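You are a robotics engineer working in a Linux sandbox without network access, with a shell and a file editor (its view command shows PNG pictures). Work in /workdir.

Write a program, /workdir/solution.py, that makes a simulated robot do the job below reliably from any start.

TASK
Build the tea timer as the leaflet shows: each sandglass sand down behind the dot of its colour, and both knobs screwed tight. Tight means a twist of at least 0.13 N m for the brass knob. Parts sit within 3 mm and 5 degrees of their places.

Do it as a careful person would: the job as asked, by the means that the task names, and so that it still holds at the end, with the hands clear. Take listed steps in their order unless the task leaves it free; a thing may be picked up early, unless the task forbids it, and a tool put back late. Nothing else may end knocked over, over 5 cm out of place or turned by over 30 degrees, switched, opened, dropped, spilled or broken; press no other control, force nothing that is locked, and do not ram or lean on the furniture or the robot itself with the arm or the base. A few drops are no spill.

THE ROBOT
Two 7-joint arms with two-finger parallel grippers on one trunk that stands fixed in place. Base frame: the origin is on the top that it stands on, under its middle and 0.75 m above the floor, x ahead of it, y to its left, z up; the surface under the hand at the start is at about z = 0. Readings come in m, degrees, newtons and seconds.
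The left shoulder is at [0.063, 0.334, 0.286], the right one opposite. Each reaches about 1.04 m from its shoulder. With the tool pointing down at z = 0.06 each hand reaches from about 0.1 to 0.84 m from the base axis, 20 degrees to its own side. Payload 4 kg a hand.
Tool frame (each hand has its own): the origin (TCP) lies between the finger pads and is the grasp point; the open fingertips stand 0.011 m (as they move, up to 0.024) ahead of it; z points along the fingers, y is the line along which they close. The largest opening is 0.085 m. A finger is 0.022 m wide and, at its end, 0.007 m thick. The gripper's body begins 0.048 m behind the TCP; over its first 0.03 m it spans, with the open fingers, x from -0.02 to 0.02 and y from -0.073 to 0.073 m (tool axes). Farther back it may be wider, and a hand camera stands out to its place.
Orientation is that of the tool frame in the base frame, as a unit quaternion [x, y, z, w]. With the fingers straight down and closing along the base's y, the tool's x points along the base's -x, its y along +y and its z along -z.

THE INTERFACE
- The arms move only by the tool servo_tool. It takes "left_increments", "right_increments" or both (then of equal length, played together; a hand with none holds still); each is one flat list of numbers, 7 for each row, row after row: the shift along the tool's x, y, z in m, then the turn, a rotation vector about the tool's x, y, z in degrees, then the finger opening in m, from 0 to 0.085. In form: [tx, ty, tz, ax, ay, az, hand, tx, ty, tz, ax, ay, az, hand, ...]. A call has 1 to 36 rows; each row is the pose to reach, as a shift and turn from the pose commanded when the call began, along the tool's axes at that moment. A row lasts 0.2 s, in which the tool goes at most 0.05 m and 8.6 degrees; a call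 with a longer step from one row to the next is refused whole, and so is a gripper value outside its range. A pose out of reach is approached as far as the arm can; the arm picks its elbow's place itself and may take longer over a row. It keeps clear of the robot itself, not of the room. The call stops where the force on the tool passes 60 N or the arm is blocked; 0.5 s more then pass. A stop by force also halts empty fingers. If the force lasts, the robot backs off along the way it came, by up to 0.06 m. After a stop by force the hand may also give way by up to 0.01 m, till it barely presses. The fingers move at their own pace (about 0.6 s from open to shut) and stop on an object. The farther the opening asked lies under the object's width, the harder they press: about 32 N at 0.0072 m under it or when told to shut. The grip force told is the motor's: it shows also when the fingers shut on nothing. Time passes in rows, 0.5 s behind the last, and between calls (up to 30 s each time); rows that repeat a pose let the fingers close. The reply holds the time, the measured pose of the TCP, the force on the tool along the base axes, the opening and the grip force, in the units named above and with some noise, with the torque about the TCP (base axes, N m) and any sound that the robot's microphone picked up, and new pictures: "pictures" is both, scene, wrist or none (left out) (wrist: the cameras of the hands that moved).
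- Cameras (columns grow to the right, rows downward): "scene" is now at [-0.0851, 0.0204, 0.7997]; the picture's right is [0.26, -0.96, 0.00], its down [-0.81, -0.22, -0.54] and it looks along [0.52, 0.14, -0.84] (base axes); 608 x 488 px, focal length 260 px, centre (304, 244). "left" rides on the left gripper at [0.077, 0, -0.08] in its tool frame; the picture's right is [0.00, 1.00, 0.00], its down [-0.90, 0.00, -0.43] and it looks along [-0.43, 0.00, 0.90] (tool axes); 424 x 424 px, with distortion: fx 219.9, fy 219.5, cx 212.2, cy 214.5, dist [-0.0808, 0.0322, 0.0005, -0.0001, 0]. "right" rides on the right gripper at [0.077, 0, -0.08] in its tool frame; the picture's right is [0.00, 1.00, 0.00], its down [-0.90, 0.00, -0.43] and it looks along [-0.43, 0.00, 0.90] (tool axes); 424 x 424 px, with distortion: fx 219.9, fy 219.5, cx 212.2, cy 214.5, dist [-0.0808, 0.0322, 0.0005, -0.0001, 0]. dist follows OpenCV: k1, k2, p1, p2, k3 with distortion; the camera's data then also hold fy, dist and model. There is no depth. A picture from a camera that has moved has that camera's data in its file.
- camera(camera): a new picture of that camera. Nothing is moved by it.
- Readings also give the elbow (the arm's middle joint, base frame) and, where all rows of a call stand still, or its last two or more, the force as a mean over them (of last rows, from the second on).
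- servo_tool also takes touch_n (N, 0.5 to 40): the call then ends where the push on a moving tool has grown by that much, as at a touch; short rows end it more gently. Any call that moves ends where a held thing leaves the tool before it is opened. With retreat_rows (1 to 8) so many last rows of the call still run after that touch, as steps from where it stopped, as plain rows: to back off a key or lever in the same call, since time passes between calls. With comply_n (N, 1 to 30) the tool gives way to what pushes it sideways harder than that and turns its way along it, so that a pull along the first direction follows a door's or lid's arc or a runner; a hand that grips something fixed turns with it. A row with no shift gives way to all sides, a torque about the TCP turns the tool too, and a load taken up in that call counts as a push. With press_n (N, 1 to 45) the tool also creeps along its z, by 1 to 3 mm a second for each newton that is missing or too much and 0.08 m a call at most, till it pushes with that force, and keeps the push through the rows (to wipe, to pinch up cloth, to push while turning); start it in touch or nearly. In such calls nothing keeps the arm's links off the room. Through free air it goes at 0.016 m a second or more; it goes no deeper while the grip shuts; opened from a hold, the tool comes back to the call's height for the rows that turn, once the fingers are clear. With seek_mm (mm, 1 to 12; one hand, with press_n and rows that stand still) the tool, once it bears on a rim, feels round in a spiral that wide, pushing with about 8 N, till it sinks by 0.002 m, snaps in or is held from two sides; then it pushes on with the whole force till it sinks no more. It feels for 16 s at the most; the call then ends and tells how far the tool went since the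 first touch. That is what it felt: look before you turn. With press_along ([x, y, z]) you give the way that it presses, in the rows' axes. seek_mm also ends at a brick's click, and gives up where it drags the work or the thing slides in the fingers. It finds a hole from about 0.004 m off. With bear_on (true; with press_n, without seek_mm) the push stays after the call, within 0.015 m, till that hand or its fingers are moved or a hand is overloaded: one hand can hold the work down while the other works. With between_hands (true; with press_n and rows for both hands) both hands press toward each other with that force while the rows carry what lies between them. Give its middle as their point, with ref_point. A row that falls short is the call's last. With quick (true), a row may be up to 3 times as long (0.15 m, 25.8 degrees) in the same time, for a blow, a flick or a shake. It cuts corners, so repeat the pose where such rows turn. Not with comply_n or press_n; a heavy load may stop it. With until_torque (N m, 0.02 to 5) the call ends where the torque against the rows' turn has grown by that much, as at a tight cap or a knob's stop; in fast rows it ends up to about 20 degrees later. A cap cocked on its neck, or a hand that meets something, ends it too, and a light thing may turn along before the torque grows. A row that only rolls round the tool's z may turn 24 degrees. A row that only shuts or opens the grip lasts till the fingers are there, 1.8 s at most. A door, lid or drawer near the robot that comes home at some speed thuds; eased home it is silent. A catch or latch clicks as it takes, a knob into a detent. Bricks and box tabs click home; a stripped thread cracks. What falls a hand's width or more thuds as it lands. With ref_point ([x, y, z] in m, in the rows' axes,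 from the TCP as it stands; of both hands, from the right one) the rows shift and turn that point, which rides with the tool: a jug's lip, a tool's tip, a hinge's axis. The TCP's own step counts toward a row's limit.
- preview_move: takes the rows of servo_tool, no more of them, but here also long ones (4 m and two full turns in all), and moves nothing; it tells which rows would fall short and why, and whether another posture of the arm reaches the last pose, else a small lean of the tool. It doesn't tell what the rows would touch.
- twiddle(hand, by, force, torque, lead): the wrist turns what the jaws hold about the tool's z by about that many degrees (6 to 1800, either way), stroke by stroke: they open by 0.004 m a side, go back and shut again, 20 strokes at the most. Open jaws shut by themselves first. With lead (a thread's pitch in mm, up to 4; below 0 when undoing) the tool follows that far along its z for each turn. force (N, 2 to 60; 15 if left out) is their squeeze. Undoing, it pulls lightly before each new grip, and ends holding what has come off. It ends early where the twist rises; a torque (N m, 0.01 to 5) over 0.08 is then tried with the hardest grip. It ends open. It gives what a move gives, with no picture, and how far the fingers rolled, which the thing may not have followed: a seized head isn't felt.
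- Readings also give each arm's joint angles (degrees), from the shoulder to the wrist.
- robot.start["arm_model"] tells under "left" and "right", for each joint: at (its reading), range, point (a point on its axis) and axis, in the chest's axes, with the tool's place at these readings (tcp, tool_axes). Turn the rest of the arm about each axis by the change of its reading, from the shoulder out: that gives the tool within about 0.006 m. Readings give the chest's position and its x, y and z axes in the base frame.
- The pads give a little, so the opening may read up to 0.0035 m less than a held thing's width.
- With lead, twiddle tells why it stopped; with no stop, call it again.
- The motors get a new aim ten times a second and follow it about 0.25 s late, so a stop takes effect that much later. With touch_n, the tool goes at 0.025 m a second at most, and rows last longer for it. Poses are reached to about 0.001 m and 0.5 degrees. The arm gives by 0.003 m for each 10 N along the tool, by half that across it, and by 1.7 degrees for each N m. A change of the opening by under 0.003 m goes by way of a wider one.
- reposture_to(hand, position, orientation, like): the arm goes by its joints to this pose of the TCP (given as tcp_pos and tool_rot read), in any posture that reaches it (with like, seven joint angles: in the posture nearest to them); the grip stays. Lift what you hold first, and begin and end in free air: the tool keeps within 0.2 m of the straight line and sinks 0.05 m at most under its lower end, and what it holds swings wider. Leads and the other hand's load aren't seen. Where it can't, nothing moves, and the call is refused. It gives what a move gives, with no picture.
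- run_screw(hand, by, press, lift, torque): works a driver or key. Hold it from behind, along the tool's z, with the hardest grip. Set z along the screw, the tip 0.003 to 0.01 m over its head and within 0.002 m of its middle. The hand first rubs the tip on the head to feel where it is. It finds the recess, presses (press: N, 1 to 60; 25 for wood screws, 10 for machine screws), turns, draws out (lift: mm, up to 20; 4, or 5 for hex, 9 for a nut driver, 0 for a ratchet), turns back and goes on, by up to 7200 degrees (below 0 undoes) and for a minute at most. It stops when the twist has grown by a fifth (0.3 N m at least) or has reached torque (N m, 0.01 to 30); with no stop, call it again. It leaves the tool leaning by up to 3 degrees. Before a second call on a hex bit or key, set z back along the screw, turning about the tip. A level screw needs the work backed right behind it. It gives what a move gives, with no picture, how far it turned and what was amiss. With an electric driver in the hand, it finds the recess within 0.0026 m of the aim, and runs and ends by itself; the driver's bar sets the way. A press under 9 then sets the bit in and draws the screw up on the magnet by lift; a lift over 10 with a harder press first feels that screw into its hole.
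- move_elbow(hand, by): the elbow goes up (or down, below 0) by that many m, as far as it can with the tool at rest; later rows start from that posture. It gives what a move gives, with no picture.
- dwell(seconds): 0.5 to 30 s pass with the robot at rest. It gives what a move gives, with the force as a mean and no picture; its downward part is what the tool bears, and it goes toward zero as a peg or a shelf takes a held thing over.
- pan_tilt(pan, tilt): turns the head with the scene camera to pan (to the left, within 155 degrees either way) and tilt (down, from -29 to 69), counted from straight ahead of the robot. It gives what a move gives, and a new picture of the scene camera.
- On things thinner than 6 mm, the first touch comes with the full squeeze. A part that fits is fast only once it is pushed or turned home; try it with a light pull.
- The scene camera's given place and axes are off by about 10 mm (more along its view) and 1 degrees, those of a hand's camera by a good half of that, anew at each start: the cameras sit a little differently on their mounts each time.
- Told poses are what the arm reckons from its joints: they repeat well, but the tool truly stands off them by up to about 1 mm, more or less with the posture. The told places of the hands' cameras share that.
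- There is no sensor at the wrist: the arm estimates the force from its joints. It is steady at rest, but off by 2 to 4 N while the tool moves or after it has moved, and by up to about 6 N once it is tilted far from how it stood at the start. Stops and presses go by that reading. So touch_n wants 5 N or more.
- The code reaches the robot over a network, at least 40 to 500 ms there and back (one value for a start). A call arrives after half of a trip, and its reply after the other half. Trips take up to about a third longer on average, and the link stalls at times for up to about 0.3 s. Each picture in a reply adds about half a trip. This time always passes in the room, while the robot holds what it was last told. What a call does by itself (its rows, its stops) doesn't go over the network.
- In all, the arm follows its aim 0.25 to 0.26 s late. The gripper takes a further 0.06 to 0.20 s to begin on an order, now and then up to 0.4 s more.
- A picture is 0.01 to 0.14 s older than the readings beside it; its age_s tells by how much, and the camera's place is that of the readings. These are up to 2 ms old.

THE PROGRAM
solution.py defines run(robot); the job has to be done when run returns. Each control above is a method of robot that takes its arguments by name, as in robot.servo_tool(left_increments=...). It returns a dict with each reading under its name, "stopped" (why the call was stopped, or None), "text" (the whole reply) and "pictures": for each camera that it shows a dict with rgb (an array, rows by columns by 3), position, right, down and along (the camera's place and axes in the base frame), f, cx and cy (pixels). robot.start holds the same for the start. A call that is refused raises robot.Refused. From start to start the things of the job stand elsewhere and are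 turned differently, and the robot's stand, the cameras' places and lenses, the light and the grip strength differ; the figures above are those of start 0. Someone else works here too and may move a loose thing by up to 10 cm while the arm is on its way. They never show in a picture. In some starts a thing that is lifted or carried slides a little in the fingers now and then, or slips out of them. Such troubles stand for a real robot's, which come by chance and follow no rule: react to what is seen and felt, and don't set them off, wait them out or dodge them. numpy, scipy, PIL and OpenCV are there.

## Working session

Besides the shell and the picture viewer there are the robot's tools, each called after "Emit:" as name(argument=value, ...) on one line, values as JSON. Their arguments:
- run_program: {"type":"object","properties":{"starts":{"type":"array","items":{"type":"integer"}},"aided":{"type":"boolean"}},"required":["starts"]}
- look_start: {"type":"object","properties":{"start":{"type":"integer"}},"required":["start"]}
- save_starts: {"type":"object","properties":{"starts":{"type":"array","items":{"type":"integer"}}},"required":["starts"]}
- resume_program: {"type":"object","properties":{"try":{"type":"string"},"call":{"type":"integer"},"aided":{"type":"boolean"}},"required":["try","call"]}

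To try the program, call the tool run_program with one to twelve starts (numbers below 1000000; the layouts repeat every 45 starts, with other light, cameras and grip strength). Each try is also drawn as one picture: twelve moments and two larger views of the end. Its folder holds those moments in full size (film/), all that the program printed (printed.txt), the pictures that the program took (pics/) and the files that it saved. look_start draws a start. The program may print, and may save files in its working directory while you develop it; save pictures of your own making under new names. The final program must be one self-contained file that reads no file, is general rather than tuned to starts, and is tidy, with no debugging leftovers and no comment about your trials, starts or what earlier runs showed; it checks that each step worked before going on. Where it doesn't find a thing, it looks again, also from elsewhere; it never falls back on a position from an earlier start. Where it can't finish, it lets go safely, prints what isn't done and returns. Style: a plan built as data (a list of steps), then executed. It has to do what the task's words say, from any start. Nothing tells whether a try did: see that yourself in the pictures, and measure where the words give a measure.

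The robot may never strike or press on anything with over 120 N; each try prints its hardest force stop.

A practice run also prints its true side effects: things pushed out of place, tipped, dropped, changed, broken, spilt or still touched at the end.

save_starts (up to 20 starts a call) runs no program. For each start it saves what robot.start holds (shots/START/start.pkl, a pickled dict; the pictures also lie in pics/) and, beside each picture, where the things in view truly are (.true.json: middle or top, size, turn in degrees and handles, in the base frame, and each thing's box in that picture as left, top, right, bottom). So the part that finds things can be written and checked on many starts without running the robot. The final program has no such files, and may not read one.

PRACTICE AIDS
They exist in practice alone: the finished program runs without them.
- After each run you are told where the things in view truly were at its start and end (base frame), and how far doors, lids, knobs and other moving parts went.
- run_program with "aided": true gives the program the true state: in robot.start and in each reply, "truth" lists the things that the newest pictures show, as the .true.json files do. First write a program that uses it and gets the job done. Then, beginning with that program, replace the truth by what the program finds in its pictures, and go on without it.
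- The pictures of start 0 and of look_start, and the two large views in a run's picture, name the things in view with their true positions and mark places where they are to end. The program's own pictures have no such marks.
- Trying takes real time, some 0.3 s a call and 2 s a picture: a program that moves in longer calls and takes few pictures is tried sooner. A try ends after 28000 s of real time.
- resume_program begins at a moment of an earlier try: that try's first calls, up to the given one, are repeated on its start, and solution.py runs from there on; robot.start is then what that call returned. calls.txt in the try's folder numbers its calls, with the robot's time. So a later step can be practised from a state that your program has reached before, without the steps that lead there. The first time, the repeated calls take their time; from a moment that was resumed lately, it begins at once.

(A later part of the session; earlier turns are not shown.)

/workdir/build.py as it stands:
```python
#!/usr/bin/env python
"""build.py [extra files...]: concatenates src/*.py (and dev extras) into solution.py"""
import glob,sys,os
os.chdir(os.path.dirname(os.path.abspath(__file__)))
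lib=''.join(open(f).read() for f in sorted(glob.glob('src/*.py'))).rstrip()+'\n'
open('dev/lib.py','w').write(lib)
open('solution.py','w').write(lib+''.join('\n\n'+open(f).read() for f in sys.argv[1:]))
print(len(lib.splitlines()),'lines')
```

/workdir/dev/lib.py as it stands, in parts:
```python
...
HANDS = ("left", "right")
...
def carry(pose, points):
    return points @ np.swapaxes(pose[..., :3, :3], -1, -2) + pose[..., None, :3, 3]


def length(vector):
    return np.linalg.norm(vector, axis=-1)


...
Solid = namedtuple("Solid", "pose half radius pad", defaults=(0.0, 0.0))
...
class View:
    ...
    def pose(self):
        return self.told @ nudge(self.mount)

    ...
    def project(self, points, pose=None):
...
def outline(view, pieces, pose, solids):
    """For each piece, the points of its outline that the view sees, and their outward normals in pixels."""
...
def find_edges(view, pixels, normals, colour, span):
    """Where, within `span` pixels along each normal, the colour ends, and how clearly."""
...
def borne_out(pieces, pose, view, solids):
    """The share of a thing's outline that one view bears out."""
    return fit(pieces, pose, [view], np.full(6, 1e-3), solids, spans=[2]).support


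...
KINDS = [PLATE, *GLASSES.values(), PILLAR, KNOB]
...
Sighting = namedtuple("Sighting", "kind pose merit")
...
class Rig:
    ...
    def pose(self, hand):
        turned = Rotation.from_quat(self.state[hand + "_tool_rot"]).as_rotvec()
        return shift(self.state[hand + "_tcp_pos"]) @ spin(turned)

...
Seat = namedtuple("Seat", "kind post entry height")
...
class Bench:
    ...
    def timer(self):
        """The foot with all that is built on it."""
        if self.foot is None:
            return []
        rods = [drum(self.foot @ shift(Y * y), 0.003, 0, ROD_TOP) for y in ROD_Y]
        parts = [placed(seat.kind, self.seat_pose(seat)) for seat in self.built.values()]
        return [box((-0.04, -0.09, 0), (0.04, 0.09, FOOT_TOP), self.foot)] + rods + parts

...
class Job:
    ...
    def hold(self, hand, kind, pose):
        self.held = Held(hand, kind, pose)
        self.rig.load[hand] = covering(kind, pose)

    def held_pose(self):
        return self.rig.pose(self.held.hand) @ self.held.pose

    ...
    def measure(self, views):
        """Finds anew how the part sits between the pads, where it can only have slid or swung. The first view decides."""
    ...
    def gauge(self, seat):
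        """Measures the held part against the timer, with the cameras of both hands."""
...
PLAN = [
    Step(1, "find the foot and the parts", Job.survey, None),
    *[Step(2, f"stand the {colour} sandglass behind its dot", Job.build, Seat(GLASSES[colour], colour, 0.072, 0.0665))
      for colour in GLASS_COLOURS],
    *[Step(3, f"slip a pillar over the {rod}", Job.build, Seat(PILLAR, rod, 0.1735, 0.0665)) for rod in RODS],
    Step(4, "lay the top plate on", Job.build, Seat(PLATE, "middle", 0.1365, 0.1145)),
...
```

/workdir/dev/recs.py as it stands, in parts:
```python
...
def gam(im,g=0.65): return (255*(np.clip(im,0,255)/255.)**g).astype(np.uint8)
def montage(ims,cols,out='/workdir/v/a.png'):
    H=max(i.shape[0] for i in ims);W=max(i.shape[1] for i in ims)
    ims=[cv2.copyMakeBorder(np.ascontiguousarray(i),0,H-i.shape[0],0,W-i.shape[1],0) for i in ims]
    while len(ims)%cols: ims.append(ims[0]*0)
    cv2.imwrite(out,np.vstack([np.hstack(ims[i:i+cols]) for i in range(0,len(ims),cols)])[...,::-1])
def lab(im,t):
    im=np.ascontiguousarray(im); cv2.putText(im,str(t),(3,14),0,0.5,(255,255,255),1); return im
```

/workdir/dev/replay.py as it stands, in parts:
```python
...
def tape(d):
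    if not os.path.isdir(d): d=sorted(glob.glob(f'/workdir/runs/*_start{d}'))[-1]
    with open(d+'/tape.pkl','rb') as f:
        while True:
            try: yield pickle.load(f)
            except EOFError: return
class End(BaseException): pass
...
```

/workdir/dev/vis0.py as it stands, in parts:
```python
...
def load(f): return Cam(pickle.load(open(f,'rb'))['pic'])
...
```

```bash
cd /workdir && cat src/45_find.py; cat dev/x_log.py dev/replay.py dev/pics.py; wc /tmp/ks_all.txt; head -c 1500 /tmp/ks_all.txt
```

```text
# ---------------------------------------------------------------- finding things

TRACKED, FOUND, SURE = 0.3, 0.45, 0.7  # shares of a thing's outline that the pictures bear out


def lattice(low, high, cell):
    return np.stack(np.meshgrid(*[np.arange(a, b + 1e-9, cell) for a, b in zip(low, high)], indexing="ij"), -1)


def spot_foot(view, centre, span):
    """The best row of three dots on the foot's level: its score, the foot's pose and the dots' colours."""
    cell = 0.002
    grid = lattice((*(centre[:2] - span), FOOT_TOP), (*(centre[:2] + span), FOOT_TOP), cell)[:, :, 0]
    pixels = view.project(grid)
    radius = np.hypot(*np.mgrid[-8:9, -8:9])
    core, ring = radius <= 3, np.abs(radius - 7) <= 1
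    blobs = {colour: cv2.filter2D(sample(view.colours[colour] * view.free, pixels), -1, core / core.sum() - ring / ring.sum())
             for colour in GLASS_COLOURS}
    best = (0.0, None, None)
    for bearing, colours in itertools.product(range(-80, 81, 4), itertools.permutations(GLASS_COLOURS)):
        facing = turn(Z, bearing)
        steps = np.round(carry(facing, DOTS - DOTS[1])[:, :2] / cell).astype(int)
        three = np.stack([np.roll(blobs[colour], -step, (0, 1)) for colour, step in zip(colours, steps)])
        score = 0.7 * three.min(0) + 0.3 * three.mean(0)
        if score.max() > best[0]:
            best = (score.max(), shift(grid.reshape(-1, 3)[np.argmax(score)]) @ facing @ shift(-DOTS[1]), colours)
    return best


def calibrate(views, foot, colours):
    """Finds how a camera sits on its mount from its views of the foot, and with that the foot's pose."""
    mount = views[0].mount
    spots = [(view, *spot_foot(view, foot[:3, 3], 0.12)) for view in views]
    seen = [(view, view.project(carry(pose, DOTS))) for view, score, pose, order in spots if score > 0.35 and order == colours]
    if len(seen) < 3:
        return Fit(foot, 0.0)

    def moved(values):
        return foot @ shift((values[6] * MM, values[7] * MM, 0)) @ turn(Z, values[8])

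    def misfit(values):
        mount[:] = values[:6] * np.repeat([0.006, 0.008], 3)
        return np.concatenate([(view.project(carry(moved(values), DOTS)) - pixels).ravel() for view, pixels in seen] + [values[:6]])

    values = least_squares(misfit, np.zeros(9), loss="soft_l1").x
    misfit(values)
    for view in views:
        view.mask_fingers()
    return fit(foot_pieces(colours), moved(values), views, (5, 5, 0.5, 0.1, 0.1, 3), mount=mount)


# A part as it was seen, and how much speaks for it.
Sighting = namedtuple("Sighting", "kind pose merit")


def sight(kind, pose, views, solids):
    """Fits a part that rests near the pose. Standing upright and a bottom that shows both speak for it."""
    lean = 0.3 if abs(pose[2, 2]) > 0.999 else 15
    pose, support = fit(kind.pieces, pose, views, (8, 8, 8, lean, lean, 15), solids)
    sign = np.mean([kind.sign(kind, pose, view, solids) for view in views])
    if kind.sign is sand_sign and sign < -0.5 * (pose[2, 2] > 0.9):
        pose, sign = pose @ turn(X, 180), -sign
    return Sighting(kind, pose, support + 0.06 * (pose[2, 2] > 0.999) + 0.15 * sign)


def search(kind, views, low, high, solids):
    """Fits of a part to the spots between two corners that show its colour in the views."""
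    cell = 0.004
    grid = lattice(low, high, cell).astype(np.float32)
    total, count = 0.0, 0.0
    for view in views:
        pixels = view.project(grid)
        both = sample(np.dstack([np.log(view.colours[kind.colour] + 0.2) * view.free, view.free]), pixels)
        total, count = total + both[..., 0], count + both[..., 1]
    volume = (np.exp(total / np.maximum(count, 1e-6)) - 0.2) * (count > 1.9)
    blobs = ndimage.gaussian_filter(volume, 1.2) - ndimage.gaussian_filter(volume, 4)
    peaks = (blobs > 0.1) & (blobs > 0.8 * ndimage.maximum_filter(blobs, 5))
    seeds = grid[peaks][np.argsort(-blobs[peaks])]
    seeds = seeds[distance(seeds, solids) > 0.006][:200000 // len(kind.rests)]
    rests = np.array(kind.rests) @ shift(-kind.inside[0])
    poses = (shift(seeds)[:, None] @ rests)[np.abs(seeds[:, 2:] + lowest(kind, rests) - 0.012) < 0.022]

    def shown(points):
        return ndimage.map_coordinates(volume, np.moveaxis((carry(poses, points) - low) / cell, -1, 0), order=1).mean(-1)

    score = shown(kind.inside) - shown(kind.beside)
    anchors, found, least = carry(poses, kind.inside[:1])[:, 0], [], 0.15
    for _ in range(10):
        if score.max(initial=0) < least:
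            break
        top = score.max()
        spot = length(anchors - anchors[np.argmax(score)]) < 0.012
        near, best = np.where(spot & (score > 0.6 * top), score, 0), None
        while near.max() > 0 and (best is None or best.merit > 0.35):
            start = poses[np.argmax(near)]
            seen = sight(kind, start, views, solids)
            best = seen if best is None or seen.merit > best.merit else best
            near[angle(poses[:, :3, 2], start[:3, 2]) < 40] = 0
        score[spot] = 0
        if best.merit > FOUND:
            found.append(best)
        if best.merit > SURE:
            least = max(least, 0.4 * top)
            score[distance(anchors, [placed(kind, best.pose)]) < 0.006] *= 0.7
    return found


def identify(wanted, views, low, high, solids, guesses):
    """Finds as many as it can of the wanted parts. Parts of one colour compete for the spots that show it."""
    wanted, found = list(wanted), []
    for group in ([PLATE], KINDS[1:]):
        candidates = [seen for kind in group if kind in wanted for seen in search(kind, views, low, high, solids)]
        candidates = [seen for seen in candidates if distance(carry(seen.pose, seen.kind.inside), solids).min() > 0]
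        candidates += [sight(guess.kind, guess.pose, views, solids) for guess in guesses if guess.kind in group]
        for seen in sorted(candidates, key=lambda seen: -seen.merit):
            taken = distance(carry(seen.pose, seen.kind.inside), [placed(*rival[:2]) for rival in found]).min() < 0
            if seen.kind in wanted and seen.merit > FOUND and not taken:
                wanted.remove(seen.kind)
                found.append(seen)
                solids = solids + [placed(seen.kind, seen.pose)]
    return found


import pickle,time,traceback,functools
np.set_printoptions(precision=1,suppress=True,linewidth=250)
_run=run
_TN={'pillar':'turned pillar','top plate':'walnut top plate'}
class _Abort(BaseException): pass
class _Rec:
    def __init__(s,r,save=True):
        s.r=r; s.Refused=r.Refused; s.start=r.start; s.n=0; s.truth={}; s.t=0; s.pics=0; s.raises=0
        s.f=open('tape.pkl','wb') if save else None; s.g=open('snaps.pkl','wb') if save else None; s.log=open('log.txt','w'); s.dump(('start',{},dict(r.start)))
    def dump(s,x):
        if s.f: pickle.dump(x,s.f); s.f.flush()
    def say(s,*a): print(f'[{s.n} t{s.t:.0f}]',*a,file=s.log,flush=True)
    def __getattr__(s,name):
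        def call(**a):
            s.n+=1
            if s.t>_LIMIT[0] or s.raises>_LIMIT[1]: raise _Abort()
            try: rep=getattr(s.r,name)(**a)
            except s.Refused as e: s.dump((name,a,str(e))); s.say('REFUSED',name,e); raise
            s.dump((name,a,dict(rep))); s.t=rep.get('time_s',s.t)
            if name=='camera':
                s.pics+=1; new={}
                for t in rep.get('truth') or []: new.setdefault(t['name'],[]).append(t)
                for k,v in new.items(): s.truth[k]=(v+[t for t in s.truth.get(k,[]) if all(length(np.array(t['centre'])-u['centre'])>0.02 for u in v)])[:2 if k in('turned pillar','brass knob') else 1]
            if rep.get('stopped') and 'changed by as much' not in rep['stopped']: s.say('STOP',name,rep['stopped'][:150])
            for l in rep.get('text','').split('\n'):
                if any(k in l.lower() for k in('sound','thud','heard','click','crack','sank','felt','short')) and 'changed by as much' not in l: s.say('TXT',l[:170])
            return rep
        return call
    def err(s,kind,pose):
        ts=s.truth.get(_TN.get(kind.name,kind.name))
        if not ts: return ''
        t=min(ts,key=lambda t:length(pose[:3,3]-t['centre']))
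        return f"err{(pose[:3,3]-t['centre'])*1000} tilt {angle(pose[:3,2],Z):.0f}/{t['tilt']}"
    def snapshot(s,name,a):
        if not s.g: return
        j=s.job; b=j.bench; r=j.rig; seat=lambda x:(x.kind.name,*x[1:])
        d=dict(n=s.n,name=name,seat=seat(a[0]) if a and isinstance(a[0],Seat) else None,mounts=b.mounts,room=[tuple(x) for x in b.room],unseen=[tuple(x) for x in b.unseen],foot=b.foot,colours=b.colours,unused=[k.name for k in b.unused],
               loose=[seat(x) for x in b.loose],built=[seat(x) for x in b.built.values()],held=j.held and (j.held.hand,j.held.kind.name,j.held.pose),last=j.last_place,opening=r.opening)
        pickle.dump(d,s.g); s.g.flush()
_LIMIT=[2200,5]
def _hook(cls,name,after,snap=False):
    raw=getattr(cls,name)
    def f(self,*a,**k):
        if snap: R.snapshot(name,a)
        try: r=raw(self,*a,**k)
        except Trouble as e:
            if not getattr(e,'said',0): R.say('RAISE',name,e); e.said=1
            if name in('build','tighten','survey'): R.raises+=1
            raise
        after(self,r,*a,**k); return r
    setattr(cls,name,f)
def _install():
    global fit,borne_out
    rawfit=fit; rawb=borne_out; R.bs=[]
    def fit(*a,**k):
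        r=rawfit(*a,**k); R.last=r; return r
    def borne_out(*a):
        r=rawb(*a); R.bs.append(r); return r
    def bs():
        r=f'{R.bs[0]:.2f}'+(f' wide {max(R.bs[1:]):.2f}' if R.bs[1:] else '') if R.bs else ''; R.bs.clear(); return r
    _hook(Job,'__init__',lambda s,*a:setattr(R,'job',s))
    _hook(Bench,'calibrate',lambda s,r,h:R.say('calib',h,s.mounts[h][:3]*1000,np.degrees(s.mounts[h][3:]),s.foot[:3,3]*1000,round(R.last.support,2)))
    _hook(Bench,'review',lambda s,r,v,*a:R.say('review',len(v),' | '.join(f'{x.kind.name} {x.merit:.2f} {R.err(x.kind,x.pose)}' for x in r)),True)
    _hook(Bench,'track_foot',lambda s,r,*a:setattr(R,'foot',f"foot {s.foot[:2,3]*1000} {np.degrees(rotation_vector(s.foot))[2]:.1f} s{R.last.support:.2f}") or r or R.say('  LOST',R.foot),True)
    _hook(Job,'choose',lambda s,r,p,*a:p.merit and R.say('choose',p.kind.name,p.pose[:3,3]*1000,r.hand,round(r.cost,1),*(() if r.hand is None else ('lean',round(angle(r.way.pose[:3,2],-p.pose[:3,2])),'open',round(r.opening*1000)))))
    _hook(Job,'pick',lambda s,r,*a:R.say('picked',s.held.hand,'open',s.rig.state[s.held.hand+'_opening'],'grip',s.rig.state[s.held.hand+'_grip_force'],'in hand',s.held.pose[:3,3]*1000,np.degrees(s.held.pose[:3,2])),True)
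    _hook(Job,'gauge',lambda s,r,seat:R.say('  gauge',R.foot,'part',bs(),s.held.pose[:3,3]*1000,np.degrees(s.held.pose[0,2]).round(1),'off',(s.held_pose()[:3,3]-s.bench.seat_pose(seat)[:3,3])*1000,R.err(seat.kind,s.held_pose())),True)
    st=lambda s:('F',np.array(s.rig.state[s.held.hand+'_ft_force']),'at',s.held_pose()[:3,3]*1000)
    _hook(Job,'lower',lambda s,r,seat:R.say('  lower',bool(s.rig.state['stopped']),round((s.height()-seat.height)*1000,1),*st(s)))
    _hook(Job,'press',lambda s,r,**k:R.say('  PRESS',k,*st(s)))
    _hook(Job,'seated',lambda s,r,seat,v:R.say('seated',r[0],round(R.last.support,2),(r[1][:3,3]-s.bench.seat_pose(seat)[:3,3])*1000,R.err(seat.kind,r[1]),R.foot),True)
    _hook(Job,'hand_over',lambda s,r,*a:R.say('handed over',s.held.hand,bs(),'open',s.rig.state[s.held.hand+'_opening'],s.held.pose[:3,3]*1000,np.degrees(s.held.pose[:3,2])),True)
    _hook(Job,'let_go',lambda s,r,*a:R.say('  let go',s.last_place*1000))
    _hook(Rig,'face',lambda s,r,h,*a:r or R.say('no view',h))
    _hook(Rig,'call',lambda s,r,c,**a:c=='twiddle' and R.say('twiddle',s.state['fingers rolled'],r,s.pose(a['hand'])[:3,3]*1000,R.foot))
    raws=Rig.slide
    def slide(s,h,goal,*a,**k):
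        r=raws(s,h,goal,*a,**k); e=(s.pose(h)[:3,3]-goal[:3,3])*1000
        if not r and length(e)>2: R.say('  slide off',e,s.joints(h))
        return r
    Rig.slide=slide
    for n in('insert','fetch','tighten','verify','bring','survey','build','put_aside','measure'): _hook(Job,n,lambda *a:None,True)
    _hook(Rig,'route',lambda *a:None)
    PLAN[:]=[s._replace(action=getattr(Job,s.action.__name__)) for s in PLAN]
def run(robot,save=True):
    global R
    R=_Rec(robot,save); _install(); t0=time.time(); c0=time.process_time()
    try: _run(R)
    except _Abort: print('WATCHDOG')
    except Exception: traceback.print_exc(file=R.log); R.log.flush(); print('CRASH',traceback.format_exc()[-300:])
    print(R.n,'calls',R.pics,'pics',round(R.t),'s sim',round(time.time()-t0),'s real',round(time.process_time()-c0),'s cpu')
"""replay.py RUN_DIR : runs the current solution.py against a tape (as long as the calls stay the same)"""
import pickle,sys,os,glob,numpy as np
def tape(d):
    if not os.path.isdir(d): d=sorted(glob.glob(f'/workdir/runs/*_start{d}'))[-1]
    with open(d+'/tape.pkl','rb') as f:
        while True:
            try: yield pickle.load(f)
            except EOFError: return
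class End(BaseException): pass
class Tape:
    class Refused(Exception): pass
    def __init__(s,d,stop=None): s.it=tape(d); s.start=next(s.it)[2]; s.n=0; s.stop=stop
    def __getattr__(s,name):
        def call(**a):
            s.n+=1; x=next(s.it,None)
            if x is None or x[0]!=name or s.n==s.stop: raise End(f'tape differs at {s.n}: {name} vs {x and x[0]}')
            if isinstance(x[2],str): raise s.Refused(x[2])
            return x[2]
        return call
"""pics.py START call... : montage of the pictures of these calls"""
import sys; from replay import tape; from recs import *
want=[int(a) for a in sys.argv[2:]]; ims=[]
for n,x in enumerate(tape(sys.argv[1])):
    if n in want and not isinstance(x[2],str):
        for k,p in (x[2].get('pictures') or {}).items(): ims.append(lab(gam(p['rgb'])[::-1,::-1] if k!='scene' else gam(p['rgb']),f'{n} {k}'))
    if n>=max(want): break
montage(ims,min(3,len(ims)))
   45  1907 10073 /tmp/ks_all.txt
1 | gr r0:0.5 w25/70/45 | ye r20:1.3 w25/58/10 | re r72:7.8 PASS 0.3+0.4 w30/45/35 | pi r0:1.0 w21/70/40 | pi l0:0.4 w25/70/60 | to l0:0.6 w30/45/20 | br l20:1.4 w25/45/45 | br l0:0.4 w21/70/55 || 262c 660s 17cpu
0 N [T1 the left arm has no free way.] | gr r0:0.4 w21/70/55 | ye r90:6.3 PASS 0.4+0.2 w30/45/0 | re r20:1.2 w25/58/25 | pi l20:1.6 w25/45/20 | pi l0:0.4 w25/70/60 | to l0:1.1 w30/45/20 | br l20:1.4 w30/70/55 | br l0:0.4 w25/70/60 || 282c 684s 18cpu
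2 | gr r0:0.4 w21/70/55 | ye r0:0.4 w25/58/10 | re r0:0.6 w25/58/25 | pi l0:1.0 w25/58/40 | pi l0:0.5 w25/70/60 | to l0:0.4 w30/70/80 | br l0:0.6 w25/70/35 | br l0:0.6 w25/70/60 || 264c 644s 17cpu
3 | gr r0:0.4 w21/70/55 | ye r0:1.4 w30/58/70 | re r55:10.8 PASS 0.4+0.1 w21/58/20 | pi l20:1.6 w25/45/20 | pi l0:0.4 w25/70/60 | to l0:1.1 w30/45/20 | br l20:1.4 w30/70/55 | br l0:0.4 w25/70/30 || 282c 692s 20cpu
4 | gr r0:0.5 w25/58/25 | ye r20:1.3 w25/58/10 | re r20:1.6 w25/58/25 | pi r0:0.7 w25/70/40 | pi l0:0.5 w25/70/60 | to l0:1.2 N w30/45/20 | br l108:6.5 PASS 0.6+1.7 w21/70/55 | br l0:0.5 w25/70/45 || 257c 658s 19cpu
5 | gr r0:0.4 w21/70/55 | ye r0:0.5 w25/58/10 | re r90:6.3 PASS 0.4+0.4 N w30/45/15 | pi l0:1.0 w25/45/15 | pi l0:0.5 w25/70/60 | to l0:0.4 w30/70/80 | br l0:0.7 w21/45/55 | br l0:0.4 w21/70/50 || 272c 693s 20cpu
6 | gr r0:0.4 w30/58/55 | ye r20:1.4 w25/58/5 | re r20:1.6 w25/58/25 | pi r0:1.0 w21/70/65 | pi l0:0.9 w25/70/60 | to l15:1.7 w21/45/40 | br r0:1.9 w25/70/45 | br l0:0.6 w21/45/65 || 258c 655s 16cp
```

```bash
cd /workdir && grep -n "\[T\|Not done\|CRASH\|Error" /tmp/ks_all.txt | sed -e 's/| [a-z][a-z] [rl][0-9]*:[0-9.]* w[0-9/]* //g' | cut -c1-260; grep -c PASS /tmp/ks_all.txt
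```

```text
2:0 N [T1 the left arm has no free way.] | ye r90:6.3 PASS 0.4+0.2 w30/45/0 || 282c 684s 18cpu
16:15 | ye r90:6.3 PASS 0.4+0.3 N w30/45/50 N N N N [T1 the right arm has no free way.] N [T2 the right arm has no free way.] N [T3 the right arm has no free way.] N [T4 the right arm has no free way.] N [T5 the right arm has no free way.] [Not done: stand the
20:19 [T1 no hand can take the green sandglass as it lies.] | re r90:6.4 PASS 0.6+0.4 w30/45/15 | gr r90:6.3 PASS 0.7+0.4 w30/45/5 || 284c 734s 25cpu
26:25 | ye r90:7.9 PASS 0.5+0.3 w25/45/70 N N N N N [T1 the right arm has no free way.] N [T2 the right arm has no free way.] N [T3 the right arm has no free way.] N [T4 the right arm has no free way.] N [T5 the right arm has no free way.] [Not done: stand the
31:30 N [T1 the left arm has no free way.] | re r90:6.4 PASS 0.4+0.3 N w30/45/20 | to l0:1.2 N w30/45/20 || 254c 639s 21cpu
32:31 | br l72:7.3 [T1 the hands cannot pass the brass knob between them.] | br l90:7.1 PASS 0.1+2.4 w21/58/55 || 289c 739s 22cpu
43:41 | br l72:7.3 [T1 the hands cannot pass the brass knob between them.] | br l90:7.1 PASS 0.1+2.4 w21/58/55 || 296c 739s 23cpu
24
```

```bash
cd /workdir && cut -c1-210 runs/013_start29/log.txt | head -90
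```

```text
[17 t40] calib left [ 5.   4.1 13.4] [ 0.6 -0.1 -0.1] [294.3  -0.8  -0. ] 0.74
[28 t63] calib right [ 4.2  2.9 -3.7] [0.7 0.6 0.3] [294.9   1.1  -0.1] 0.8
[36 t80] review 3 red sandglass 1.00 err[-0.8  0.2 -0.5] tilt 0/0 | green sandglass 0.85 err[ 0.3 -0.1 -0.6] tilt 0/0 | yellow sandglass 0.70 err[ 0.3  1.  -0.7] tilt 0/0
[45 t102] review 3 top plate 0.94 err[ 0.   0.6 -1.5] tilt 0/0 | pillar 0.87 err[ 0.2  1.1 -0.1] tilt 0/0 | pillar 0.85 err[ 0.6  1.1 -0.1] tilt 0/0 | brass knob 0.81 err[-0.1  1.2 -2.7] tilt 0/0 | brass knob 0
[53 t120] review 3 green sandglass 0.86 err[-0.1 -0.5 -0. ] tilt 0/0
[53 t120] choose green sandglass [328.9 205.5  57. ] right 0.5 lean 0 open 42
[63 t141] picked right open 0.0236 grip 19.9 in hand [ 0.1 -0.5 48.8] [ -0.1  -0.2 -57.3]
[68 t150]   gauge foot [295.   -0.3] 0.5 s0.64 part 0.69 [-0.3 -0.5 47.6] 0.5 off [  0.5   1.  137.7] err[-0.7 -0.3  1. ] tilt 1/0
[72 t154]   gauge foot [294.9  -0.2] 0.0 s0.71 part 0.55 [-0.4 -0.5 49.8] -0.0 off [-1.   0.2 10.3] err[-0.1  0.1 -1.3] tilt 1/0
[75 t156]   gauge foot [294.9  -0.2] 0.1 s0.69 part 0.56 [-0.2 -0.9 49.5] 0.1 off [ 0.6  0.1 12.7] err[-0.6 -1.  -0.9] tilt 0/1
[77 t161]   lower True -1.5 F [ 2.  -2.9  1.3] at [295.   40.3  65. ]
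[79 t161]   gauge foot [295.   -0.3] 0.1 s0.70 part 0.39 wide 0.39 [-0.9 -0.8 50.2] -0.1 off [ 0.4 -0.1 -2. ] err[-0.7 -0.4 -1.7] tilt 0/0
[81 t166]   let go [295.3  39.6  64.3]
[83 t166] seated True 0.72 [ 0.   0.2 -0.9] err[-0.8  0.1 -0.5] tilt 1/0 foot [295.3  -0.1] 0.3 s0.71
[91 t183] review 3 yellow sandglass 0.79 err[-1.  -0.4  0.4] tilt 0/0
[91 t183] choose yellow sandglass [390.  274.6  57.4] right 0.8 lean 0 open 42
[101 t209] picked right open 0.0236 grip 19.6 in hand [-0.5 -1.  48. ] [ -0.    0.3 -57.3]
[105 t217]   gauge foot [294.9   0. ] -0.1 s0.58 part 0.68 [-0.8 -0.8 47.2] 0.3 off [  0.7  -0.4 137.3] err[-0.3 -0.4  0.7] tilt 0/0
[109 t222]   gauge foot [295.2   0.1] 0.3 s0.62 part 0.36 wide 0.37 [-0.5 -1.2 47.4] 0.2 off [ 0.8  1.  13. ] err[-1.   0.1  0.3] tilt 0/0
[111 t228]   lower True 0.2 F [ 1.4 -2.7  1.1] at [294.7   0.4  66.7]
[113 t228]   gauge foot [294.8   0. ] 0.3 s0.62 part 0.25 wide 0.24 [-0.2 -0.9 47.9] -0.2 off [ 0.1  0.5 -0.2] err[-1.   0.6  0.2] tilt 0/0
[115 t233]   let go [295.    0.6  66.2]
[117 t233] seated True 0.49 [-0.2  0.7 -1. ] err[-0.7  0.9 -0.6] tilt 1/0 foot [295.5   0.1] 0.2 s0.58
[124 t249] review 3 red sandglass 1.04 err[-0.8 -0.   0.1] tilt 0/0
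[124 t249] choose red sandglass [285.2 282.   57.1] right 0.6 lean 0 open 42
[136 t275] picked right open 0.0236 grip 20.2 in hand [-0.5 -0.9 48.6] [  0.5   0.2 -57.3]
[140 t283]   gauge foot [295.2   0. ] 0.3 s0.72 part 0.66 [-0.5 -0.8 46.2] 1.0 off [ -0.1   0.4 138.6] err[-0.6  0.5  2. ] tilt 1/1
[144 t288]   gauge foot [295.1   0.1] 0.2 s0.66 part 0.38 wide 0.29 [-1.7 -0.6 50.5] 0.3 off [-0.3 -1.   8.2] err[ 0.1 -0.9 -2.4] tilt 1/0
[147 t290]   gauge foot [294.9   0.1] 0.2 s0.67 part 0.30 wide 0.30 [-2.1 -0.8 50.8] 0.2 off [ 0.3 -0.2 12.3] err[ 0.5 -1.  -2.3] tilt 0/1
[149 t296]   lower True -2.9 F [ 1.2 -1.2  1.2] at [295.8 -40.   63.6]
[151 t296]   gauge foot [295.    0.2] 0.2 s0.67 part 0.39 wide 0.38 [-2.3 -0.8 51.7] -0.1 off [ 0.7 -0.3 -3.7] err[-0.1 -1.1 -3.3] tilt 0/1
[153 t302]   let go [295.9 -40.1  62.7]
[155 t302] seated True 0.63 [-0.7 -0.7 -0.9] err[-1.4 -1.4 -0.5] tilt 2/0 foot [295.2   0.2] 0.2 s0.72
[167 t328] review 3 pillar 0.89 err[0.1 0.4 0.2] tilt 0/0
[167 t328] choose pillar [ 356.1 -199.6   50.2] left 1.0 lean 0 open 38
[178 t355] picked left open 0.0196 grip 19.9 in hand [-1.1  0.8 41.4] [  0.4  -0.1 -57.3]
[182 t361]   gauge foot [294.7  -0.4] 0.6 s0.63 part 0.81 [ 0.9  0.3 39.7] 0.9 off [  1.3  -1.1 133.2] err[-0.7 -1.5  1.5] tilt 1/1
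[186 t363]   gauge foot [294.6  -0.6] 0.7 s0.66 part 0.78 [ 1.5  0.2 39.1] 0.9 off [ -0.2  -0.2 114.2] err[-0.5 -1.8  1.5] tilt 0/1
[188 t373]   lower True 27.9 F [-1.3 -0.5 -1.2] at [294.5  70.5  94.4]
[189 t375]   PRESS {} F [ 1.7 -2.4 -0.2] at [294.4  70.4  87.3]
[191 t378]   lower True 1.7 F [ 1.2 -1.9 -1.9] at [294.1  70.7  68.2]
[193 t378]   gauge foot [295.   0.] 0.0 s0.65 part 0.53 wide 0.57 [-0.   0.4 39.8] 2.1 off [-0.8  0.2  1.2] err[-0.7 -0.8  1.6] tilt 1/0
[195 t383]   let go [294.3  72.2  67.6]
[197 t383] seated True 0.64 [-0.2  1.3 -1.1] err[-1.1 -0.1 -0.7] tilt 1/0 foot [294.8  -0.5] 0.6 s0.70
[210 t408] review 3 pillar 0.90 err[ 0.   0.4 -1.1] tilt 0/0
[210 t408] choose pillar [ 357.  -284.6   48.9] left 0.5 lean 0 open 38
[221 t433] picked left open 0.0181 grip 20.7 in hand [-0.2  0.5 40.9] [  0.2  -0.  -57.3]
[227 t446]   gauge foot [294.8  -1. ] -0.3 s0.63 part 0.74 [-0.3  0.8 39.4] -1.2 off [  0.5   0.9 132.4] err[-1.  -0.1 -0.2] tilt 1/1
[231 t448]   gauge foot [294.7  -1.1] -0.3 s0.66 part 0.71 [-0.   0.9 38.3] -0.9 off [  0.6  -0.6 114.7] err[-1.1 -0.6  0.1] tilt 0/0
[234 t461]   lower True 0.9 F [ 0.7  0.7 -0.9] at [294.4 -72.8  67.4]
[236 t461]   gauge foot [294.5   0.3] -0.8 s0.62 part 0.49 wide 0.51 [-0.6  0.9 38.9] -0.3 off [ 0.8 -0.6  0.4] err[-1.6 -0.2  0.8] tilt 0/0
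[238 t466]   let go [294.4 -72.2  66.8]
[240 t466] seated True 0.68 [-0.4 -0.7 -0.8] err[-1.4 -0.4 -0.4] tilt 0/0 foot [295.    0.3] -0.1 s0.79
[249 t480] review 3 top plate 0.94 err[ 0.1  0.3 -1.4] tilt 0/0
[249 t480] choose top plate [ 239.1 -246.7   20.6] left 0.4 lean 0 open 58
[262 t508] picked left open 0.0401 grip 24.8 in hand [ 0.  -0.8 14.6] [ -0.2   0.4 -57.3]
[267 t515]   gauge foot [295.6  -1.2] -0.3 s0.58 part 0.47 wide 0.68 [-4.2  0.3 14.9] 0.4 off [-1.5  5.3 45.7] err[-0.7  4.3 -0.9] tilt 1/0
[271 t518]   gauge foot [295.6  -1.2] -0.2 s0.45 part 0.47 wide 0.58 [-3.4  0.2 14.2] -0.4 off [ 0.1 -0.7 30. ] err[-0.1  3.2  0.4] tilt 1/1
[272 t522]   lower True 21.8 F [0.5 0.8 0. ] at [295.3  -1.6 136.3]
[273 t523]   PRESS {} F [-0.6  2.5  8. ] at [295.5  -1.7 136.2]
[275 t523]   gauge foot [295.5  -1.2] -0.3 s0.47 part 0.49 wide 0.65 [-10.1   1.   16. ] 2.9 off [-0.9  6.1 20. ] err[-1.3  9.9 -1.6] tilt 3/0
[276 t525]   slide off [ 0.9  0.4 -4.2] [ 50.3  23.7  -3.7 107.4  -1.2  47.1  36.4]
[278 t525]   gauge foot [295.8  -1.4] -0.5 s0.48 part 0.52 wide 0.64 [-9.7  0.8 16. ] 2.7 off [ 0.8  0.2 24.8] err[-1.3  9.8 -2.8] tilt 0/2
[280 t529]   lower True 19.4 F [0.4 0.1 0.9] at [295.8  -1.2 133.9]
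[281 t546]   PRESS {'seek_mm': 2} F [-0.5  1.7  8.5] at [298.2  -0.7 132.9]
[283 t548]   lower True 18.4 F [ 1.2  0.  -0.6] at [296.9  -1.2 132.9]
[285 t548]   gauge foot [295.6  -1.4] -0.4 s0.41 part 0.43 wide 0.61 [-9.4  1.1 15. ] 5.3 off [ 0.9 -0.1 19.5] err[-1.4  9.6 -2.1] tilt 3/0
[288 t550]   gauge foot [295.8  -1.5] -0.4 s0.49 part 0.48 wide 0.54 [-9.4  0.8 14.9] 4.3 off [-0.8 -0.3 29.1] err[-0.9  9.3 -2.5] tilt 1/3
[290 t555]   lower True 19.2 F [0.  0.4 0.8] at [295.8  -1.1 133.7]
[291 t572]   PRESS {'seek_mm': 3} F [-3.3  0.8  7.4] at [294.9   0.8 133.2]
[292 t574]   lower True 18.6 F [ 1.1 -1.9 -0.2] at [296.5   0.7 133.1]
[294 t574]   gauge foot [295.9  -1.4] -0.6 s0.40 part 0.38 wide 0.53 [-11.4   0.9  14.4] 7.2 off [ 0.4  4.1 19. ] err[-0.6 11.7 -2.7] tilt 3/1
[297 t575]   gauge foot [296.   -1.8] -0.9 s0.50 part 0.52 wide 0.63 [-9.8  1.1 14. ] 6.1 off [ 0.5 -1.  29.5] err[-1.4  9.4 -3.2] tilt 1/3
[299 t580]   lower True 19.0 F [ 0.4 -1.6  2.1] at [296.1  -1.3 133.5]
[300 t597]   PRESS {'seek_mm': 4} F [1.5 3.  6.1] at [296.   -1.3 133.1]
[301 t598]   lower True 18.6 F [ 0.4  0.  -1.1] at [294.8  -0.8 133.1]
[303 t598]   gauge foot [295.7  -1.5] -0.7 s0.38 part 0.23 wide 0.58 [-10.1   1.4  16.9] 6.9 off [-1.3  0.6 15.8] err[-1.5 10.2 -5.9] tilt 1/1
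[304 t601] RAISE insert the top plate does not go in as it is held
[311 t626]   let go [209.5 -50.2   5.9]
[321 t647] review 3 top plate 0.85 err[ 0.5  1.5 -1.1] tilt 0/0
[321 t647] choose top plate [208.5 -39.5   4.9] left 3.8 lean 0 open 58
[332 t667]   slide off [ 1.1  0.  -1.8] [ 39.   45.3 -43.6 114.   48.7  41.1 -23.9]
[333 t668] picked left open 0.0401 grip 20.7 in hand [-0.1 -1.  17.7] [  0.1  -0.1 -57.3]
[338 t677]   gauge foot [295.6  -1.5] -0.3 s0.61 part 0.45 wide 0.65 [-3.3  0.  18.3] 0.1 off [-1.3  3.2 46.1] err[-0.6  3.7 -1.6] tilt 0/0
[342 t680]   gauge foot [295.8  -1.9] -0.4 s0.48 part 0.44 wide 0.45 [-1.8  0.4 16.5] -0.1 off [-0.9 -1.6 29.9] err[-1.   2.6  0.2] tilt 0/0
[345 t682]   gauge foot [295.9  -1.9] -0.5 s0.46 part 0.42 wide 0.58 [-5.8  0.6 17.5] 2.0 off [ 0.1  3.6 28.2] err[-0.9  6.8 -0.5] tilt 2/0
[348 t683]   gauge foot [295.8  -1.7] -0.4 s0.53 part 0.37 wide 0.58 [-3.8  0.6 18.2] 0.4 off [-0.  -1.8 29. ] err[-1.1  4.6 -1.7] tilt 2/2
[351 t685]   gauge foot [295.6  -1.7] -0.4 s0.47 part 0.46 wide 0.58 [-3.2  0.5 17.1] -0.3 off [ 0.1 -0.5 29.7] err[-0.1  3.9  0.1] tilt 1/1
[352 t689]   lower True 21.8 F [ 0.2 -0.9  1.4] at [295.7  -1.9 136.3]
[353 t690]   PRESS {} F [-0.9  0.8  6.7] at [295.9  -1.9 136.2]
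```

```bash
cd /workdir && cat dev/recs.py dev/vt.py | head -60; cd dev && python pics.py 29 266 267 270 271 274 275
```

```text
import pickle,cv2,numpy as np,glob
def rec(s,run='*'): return pickle.load(open(sorted(glob.glob(f'/workdir/runs/{run}_start{s}/rec.pkl'))[0],'rb'))
def gam(im,g=0.65): return (255*(np.clip(im,0,255)/255.)**g).astype(np.uint8)
def montage(ims,cols,out='/workdir/v/a.png'):
    H=max(i.shape[0] for i in ims);W=max(i.shape[1] for i in ims)
    ims=[cv2.copyMakeBorder(np.ascontiguousarray(i),0,H-i.shape[0],0,W-i.shape[1],0) for i in ims]
    while len(ims)%cols: ims.append(ims[0]*0)
    cv2.imwrite(out,np.vstack([np.hstack(ims[i:i+cols]) for i in range(0,len(ims),cols)])[...,::-1])
def lab(im,t):
    im=np.ascontiguousarray(im); cv2.putText(im,str(t),(3,14),0,0.5,(255,255,255),1); return im
from lib import *
from recs import *
import truth,time
np.set_printoptions(precision=3,suppress=True,linewidth=200)
STARTS=(0,1,4,9,17,19,22,25,26,37,39,44)
def toolpose(st,h): return shift(st[h+'_tcp_pos'])@spin(Rotation.from_quat(st[h+'_tool_rot']).as_rotvec())
def mkview(r,L):
    h=r['hand']; v=View(r['pic'],L[h],[(toolpose(r['state'],h),r['state'][h+'_opening'])]); v.tool=toolpose(r['state'],h); v.rec=r; return v
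def views(s,run='010',L=None):
    L=L or {h:np.zeros(6) for h in(*HANDS,'scene')}
    return L,{(r['hand'],r['name']):mkview(r,L) for r in rec(s,run) if r['hand']!='scene'}
def overlay(v,pieces,pose,size=50,sc=4,solids=(),at=None):
    c=v.project((pose[:3,3] if at is None else at)[None])[0].round().astype(int); o=c-size
    M=np.array([[sc,0,-o[0]*sc+sc/2-.5],[0,sc,-o[1]*sc+sc/2-.5]]); im=gam(cv2.warpAffine(v.rec['pic']['rgb'],M,(2*size*sc,2*size*sc),flags=cv2.INTER_CUBIC),0.55)
    for pts,n,col in outline(v,pieces,pose,solids):
        px=v.project(carry(pose,pts)); e,w=find_edges(v,px,n,col,2)
        for p,q,k in zip(px,e,w):
            cv2.circle(im,tuple((M@np.r_[p,1]).round().astype(int)),1,(0,255,255) if k>0.3 and length(p-q)<1.2 else (255,0,255),-1)
    return im[::-1,::-1]
def calibrated(s,say=False):
    L,V=views(s); F=truth.foot(s); feet={}
    b=max((spot_foot(V[h,'first0'],np.array([0.28,0]),0.25) for h in HANDS),key=lambda b:b[0])
    for h in HANDS:
        f=calibrate([v for k,v in V.items() if k[0]==h and k[1][:4]=='foot'],b[1],b[2]); feet[h]=f.pose
        if say: print(s,h,round(b[0],2),(L[h][:3]*1000).round(1),np.degrees(L[h][3:]).round(2),((f.pose[:3,3]-F)*1000).round(1),np.degrees(rotation_vector(f.pose))[2].round(2),round(f.support,2))
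    for v in V.values(): v.mask_fingers()
    return L,V,feet,b[2]
```

View /workdir/v/a.png

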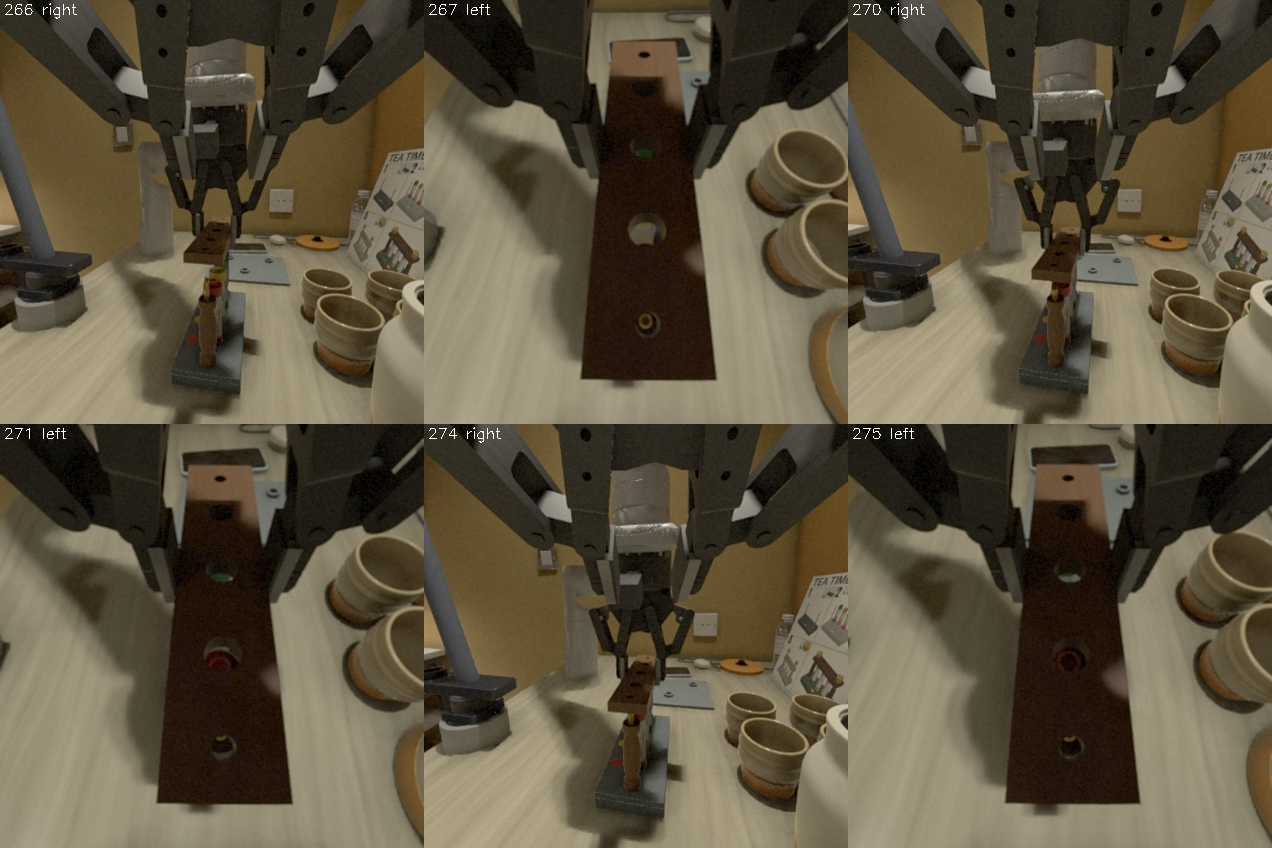

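```bash
cd /workdir && cat > dev/restore.py <<'EOF'
"""restore(dir_or_start, name, n): a Job as it was at the first snapshot `name` with call number >= n, on the tape"""
import pickle,os,glob,sys
import lib
from lib import *
from replay import tape,End
from recs import gam,lab,montage
np.set_printoptions(precision=1,suppress=True,linewidth=220)
BY={k.name:k for k in KINDS}
TN={'pillar':'turned pillar','top plate':'walnut top plate'}
def rdir(d): return d if os.path.isdir(str(d)) else sorted(glob.glob(f'/workdir/runs/*_start{d}'))[-1]
def snaps(d):
    out=[]
    with open(rdir(d)+'/snaps.pkl','rb') as f:
        while True:
            try: out.append(pickle.load(f))
            except EOFError: return out
_T={}
def full(d):
    d=rdir(d)
    if d not in _T: _T.clear(); _T[d]=list(tape(d))
    return _T[d]
class Play:
    class Refused(Exception): pass
    def __init__(s,T,n): s.T=T; s.n=n; s.start=T[0][2]
    def __getattr__(s,name):
        def call(**a):
            s.n+=1; x=s.T[s.n] if s.n<len(s.T) else None
            if x is None or x[0]!=name: raise End(f'tape differs at {s.n}: {name} vs {x and x[0]}')
            if isinstance(x[2],str): raise s.Refused(x[2])
            return x[2]
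        return call
def seat_of(t): return Seat(BY[t[0]],*t[1:])
def apply(job,S):
    b=job.bench
    for h in HANDS: b.mounts[h][:]=S['mounts'][h]
    b.room=[Solid(*x) for x in S['room']]; b.unseen=[Solid(*x) for x in S['unseen']]; b.foot=S['foot']; b.colours=S['colours']
    b.unused=[BY[k] for k in S['unused']]; b.loose=[Sighting(BY[x[0]],*x[1:]) for x in S['loose']]
    b.built={seat_of(x)[:2]:seat_of(x) for x in S['built']}
    job.last_place=S['last']; job.rig.opening=dict(S['opening'])
    if S['held']: job.hold(S['held'][0],BY[S['held'][1]],S['held'][2])
def job_at(d,S):
    T=full(d); job=Job(Play(T,S['n']),PLAN); apply(job,S)
    job.rig.state=next(x[2] for x in T[S['n']::-1] if not isinstance(x[2],str) and x[0]!='camera')
    return job
def restore(d,name,n=0):
    S=next(s for s in snaps(d) if s['name']==name and s['n']>=n)
    return job_at(d,S),(seat_of(S['seat']) if S['seat'] else None)
def truth_at(d,n,kind,near):
    ts=[t for x in full(d)[max(n-1,0):n+1] if not isinstance(x[2],str) for t in x[2].get('truth') or [] if t['name']==TN.get(kind.name,kind.name)]
    return min(ts,key=lambda t:length(near-t['centre'])) if ts else None
def overlay(v,pieces,pose,size=50,sc=4,solids=(),at=None,span=2):
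    c=v.project((pose[:3,3] if at is None else at)[None])[0].round().astype(int); o=c-size
    M=np.array([[sc,0,-o[0]*sc+sc/2-.5],[0,sc,-o[1]*sc+sc/2-.5]]); im=gam(cv2.warpAffine(v.rgb,M,(int(2*size*sc),int(2*size*sc)),flags=cv2.INTER_CUBIC),0.55)
    for pts,n,col in outline(v,pieces,pose,solids):
        px=v.project(carry(pose,pts)); e,w=find_edges(v,px,n,col,span)
        for p,q,k in zip(px,e,w):
            cv2.circle(im,tuple((M@np.r_[p,1]).round().astype(int)),1,(0,255,255) if k>0.3 and length(p-q)<1.2 else (255,0,255),-1)
    return im[::-1,::-1]
EOF
cat > dev/t30.py <<'EOF'
from restore import *
d=sys.argv[1]; ims=[]
for n in map(int,sys.argv[2:]):
    job,seat=restore(d,'gauge',n); b=job.bench; n0=job.rig.robot.n
    raw=Job.measure; Job.measure=lambda s,v:None
    views=job.gauge(seat); Job.measure=raw
    P=job.held_pose(); t=truth_at(d,n0+2,seat.kind,P[:3,3]); print(n0,t,P[:3,3]*1000)
    Tr=P.copy(); Tr[:3,3]=t['centre']
    job.measure(views); F=job.held_pose()
    for v,size,sc in zip(views,(50,200),(4,1)):
        for nm,p in(('true',Tr),('fit',F)): ims.append(lab(overlay(v,seat.kind.pieces,p,size,sc,b.timer(),at=None if size<100 else v.pose[:3,3]+0.1*v.pose[:3,2]),f'{n0} {nm} {borne_out(seat.kind.pieces,p,v,b.timer()):.2f}'))
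montage(ims,4)
EOF
python build.py dev/x_log.py; cd dev; python t30.py 29 265 269
```

```text
1575 lines
265 {'name': 'walnut top plate', 'centre': [0.295, 0.0, 0.161], 'size': [0.174, 0.04, 0.011], 'yaw': -90.0, 'tilt': 0, 'foot_top_z': [0.155, 0.167]} [295.4  -0.  160.4]
269 {'name': 'walnut top plate', 'centre': [0.296, -0.005, 0.144], 'size': [0.174, 0.04, 0.011], 'yaw': -91.0, 'tilt': 1, 'foot_top_z': [0.138, 0.151]} [295.7  -1.1 143.7]
```

View /workdir/v/a.png

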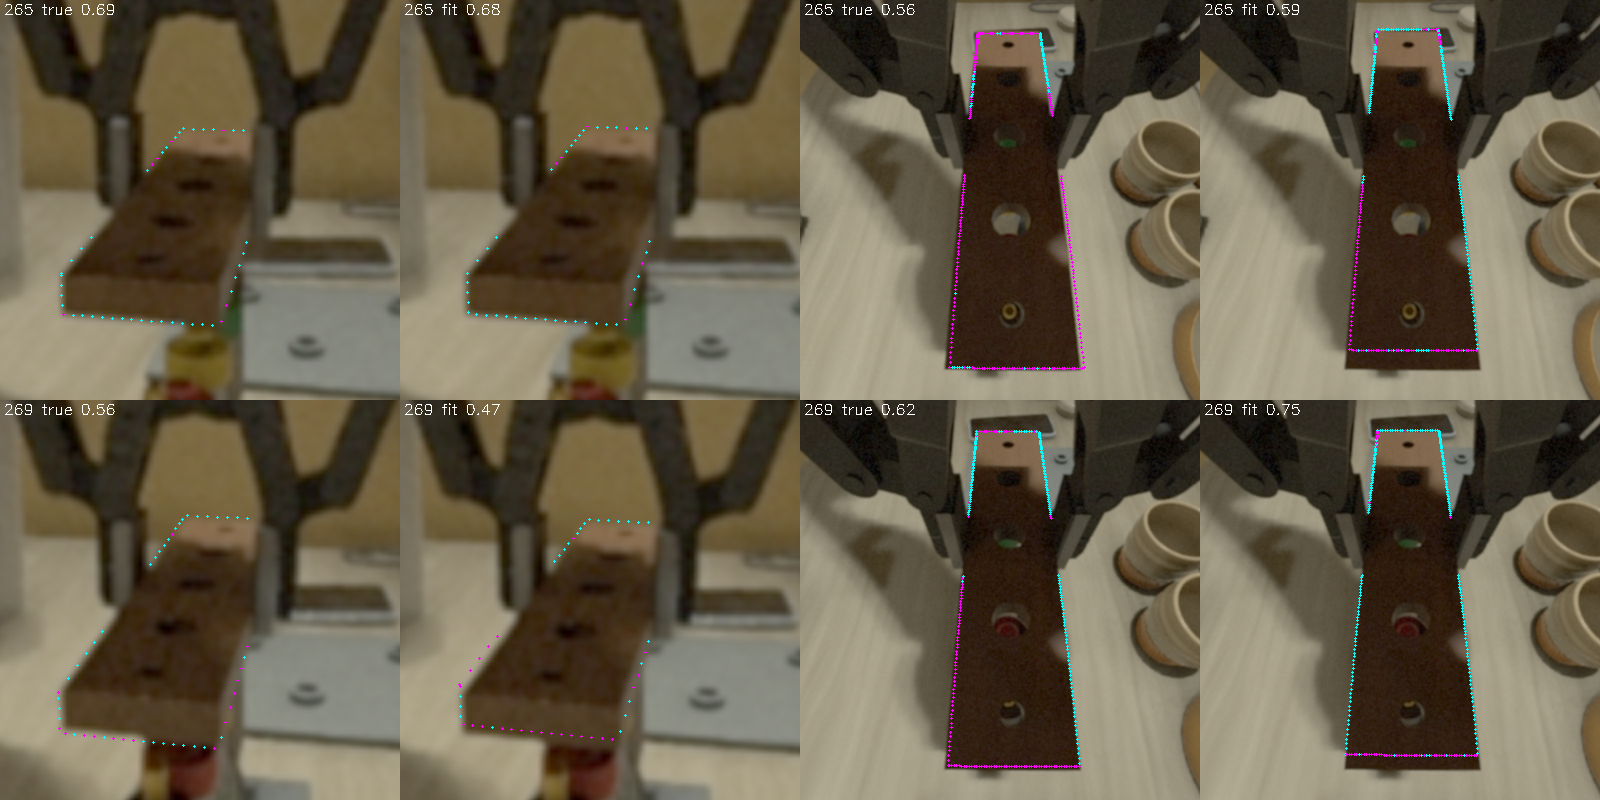

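```bash
cd /workdir/dev; sed -i 's/for v,size,sc in zip(views,(50,200),(4,1)):/for v,size,sc in zip(views,(66,200 if seat.kind is PLATE else 100),(3,1 if seat.kind is PLATE else 2)):/; s/at=None if size<100/at=None if size<200/' t30.py; python t30.py 29 107 138 142
```

```text
107 {'name': 'yellow sandglass', 'centre': [0.297, 0.001, 0.079], 'size': [0.024, 0.024, 0.096], 'yaw': -91.0, 'tilt': 0, 'foot_top_z': [0.031, 0.127]} [296.3   0.7  79.5]
138 {'name': 'red sandglass', 'centre': [0.296, -0.04, 0.203], 'size': [0.024, 0.024, 0.096], 'yaw': -136.0, 'tilt': 1, 'foot_top_z': [0.155, 0.251]} [295.3 -39.5 202.5]
142 {'name': 'red sandglass', 'centre': [0.295, -0.04, 0.077], 'size': [0.024, 0.024, 0.096], 'yaw': -136.0, 'tilt': 0, 'foot_top_z': [0.029, 0.125]} [294.5 -39.9  78.9]
```

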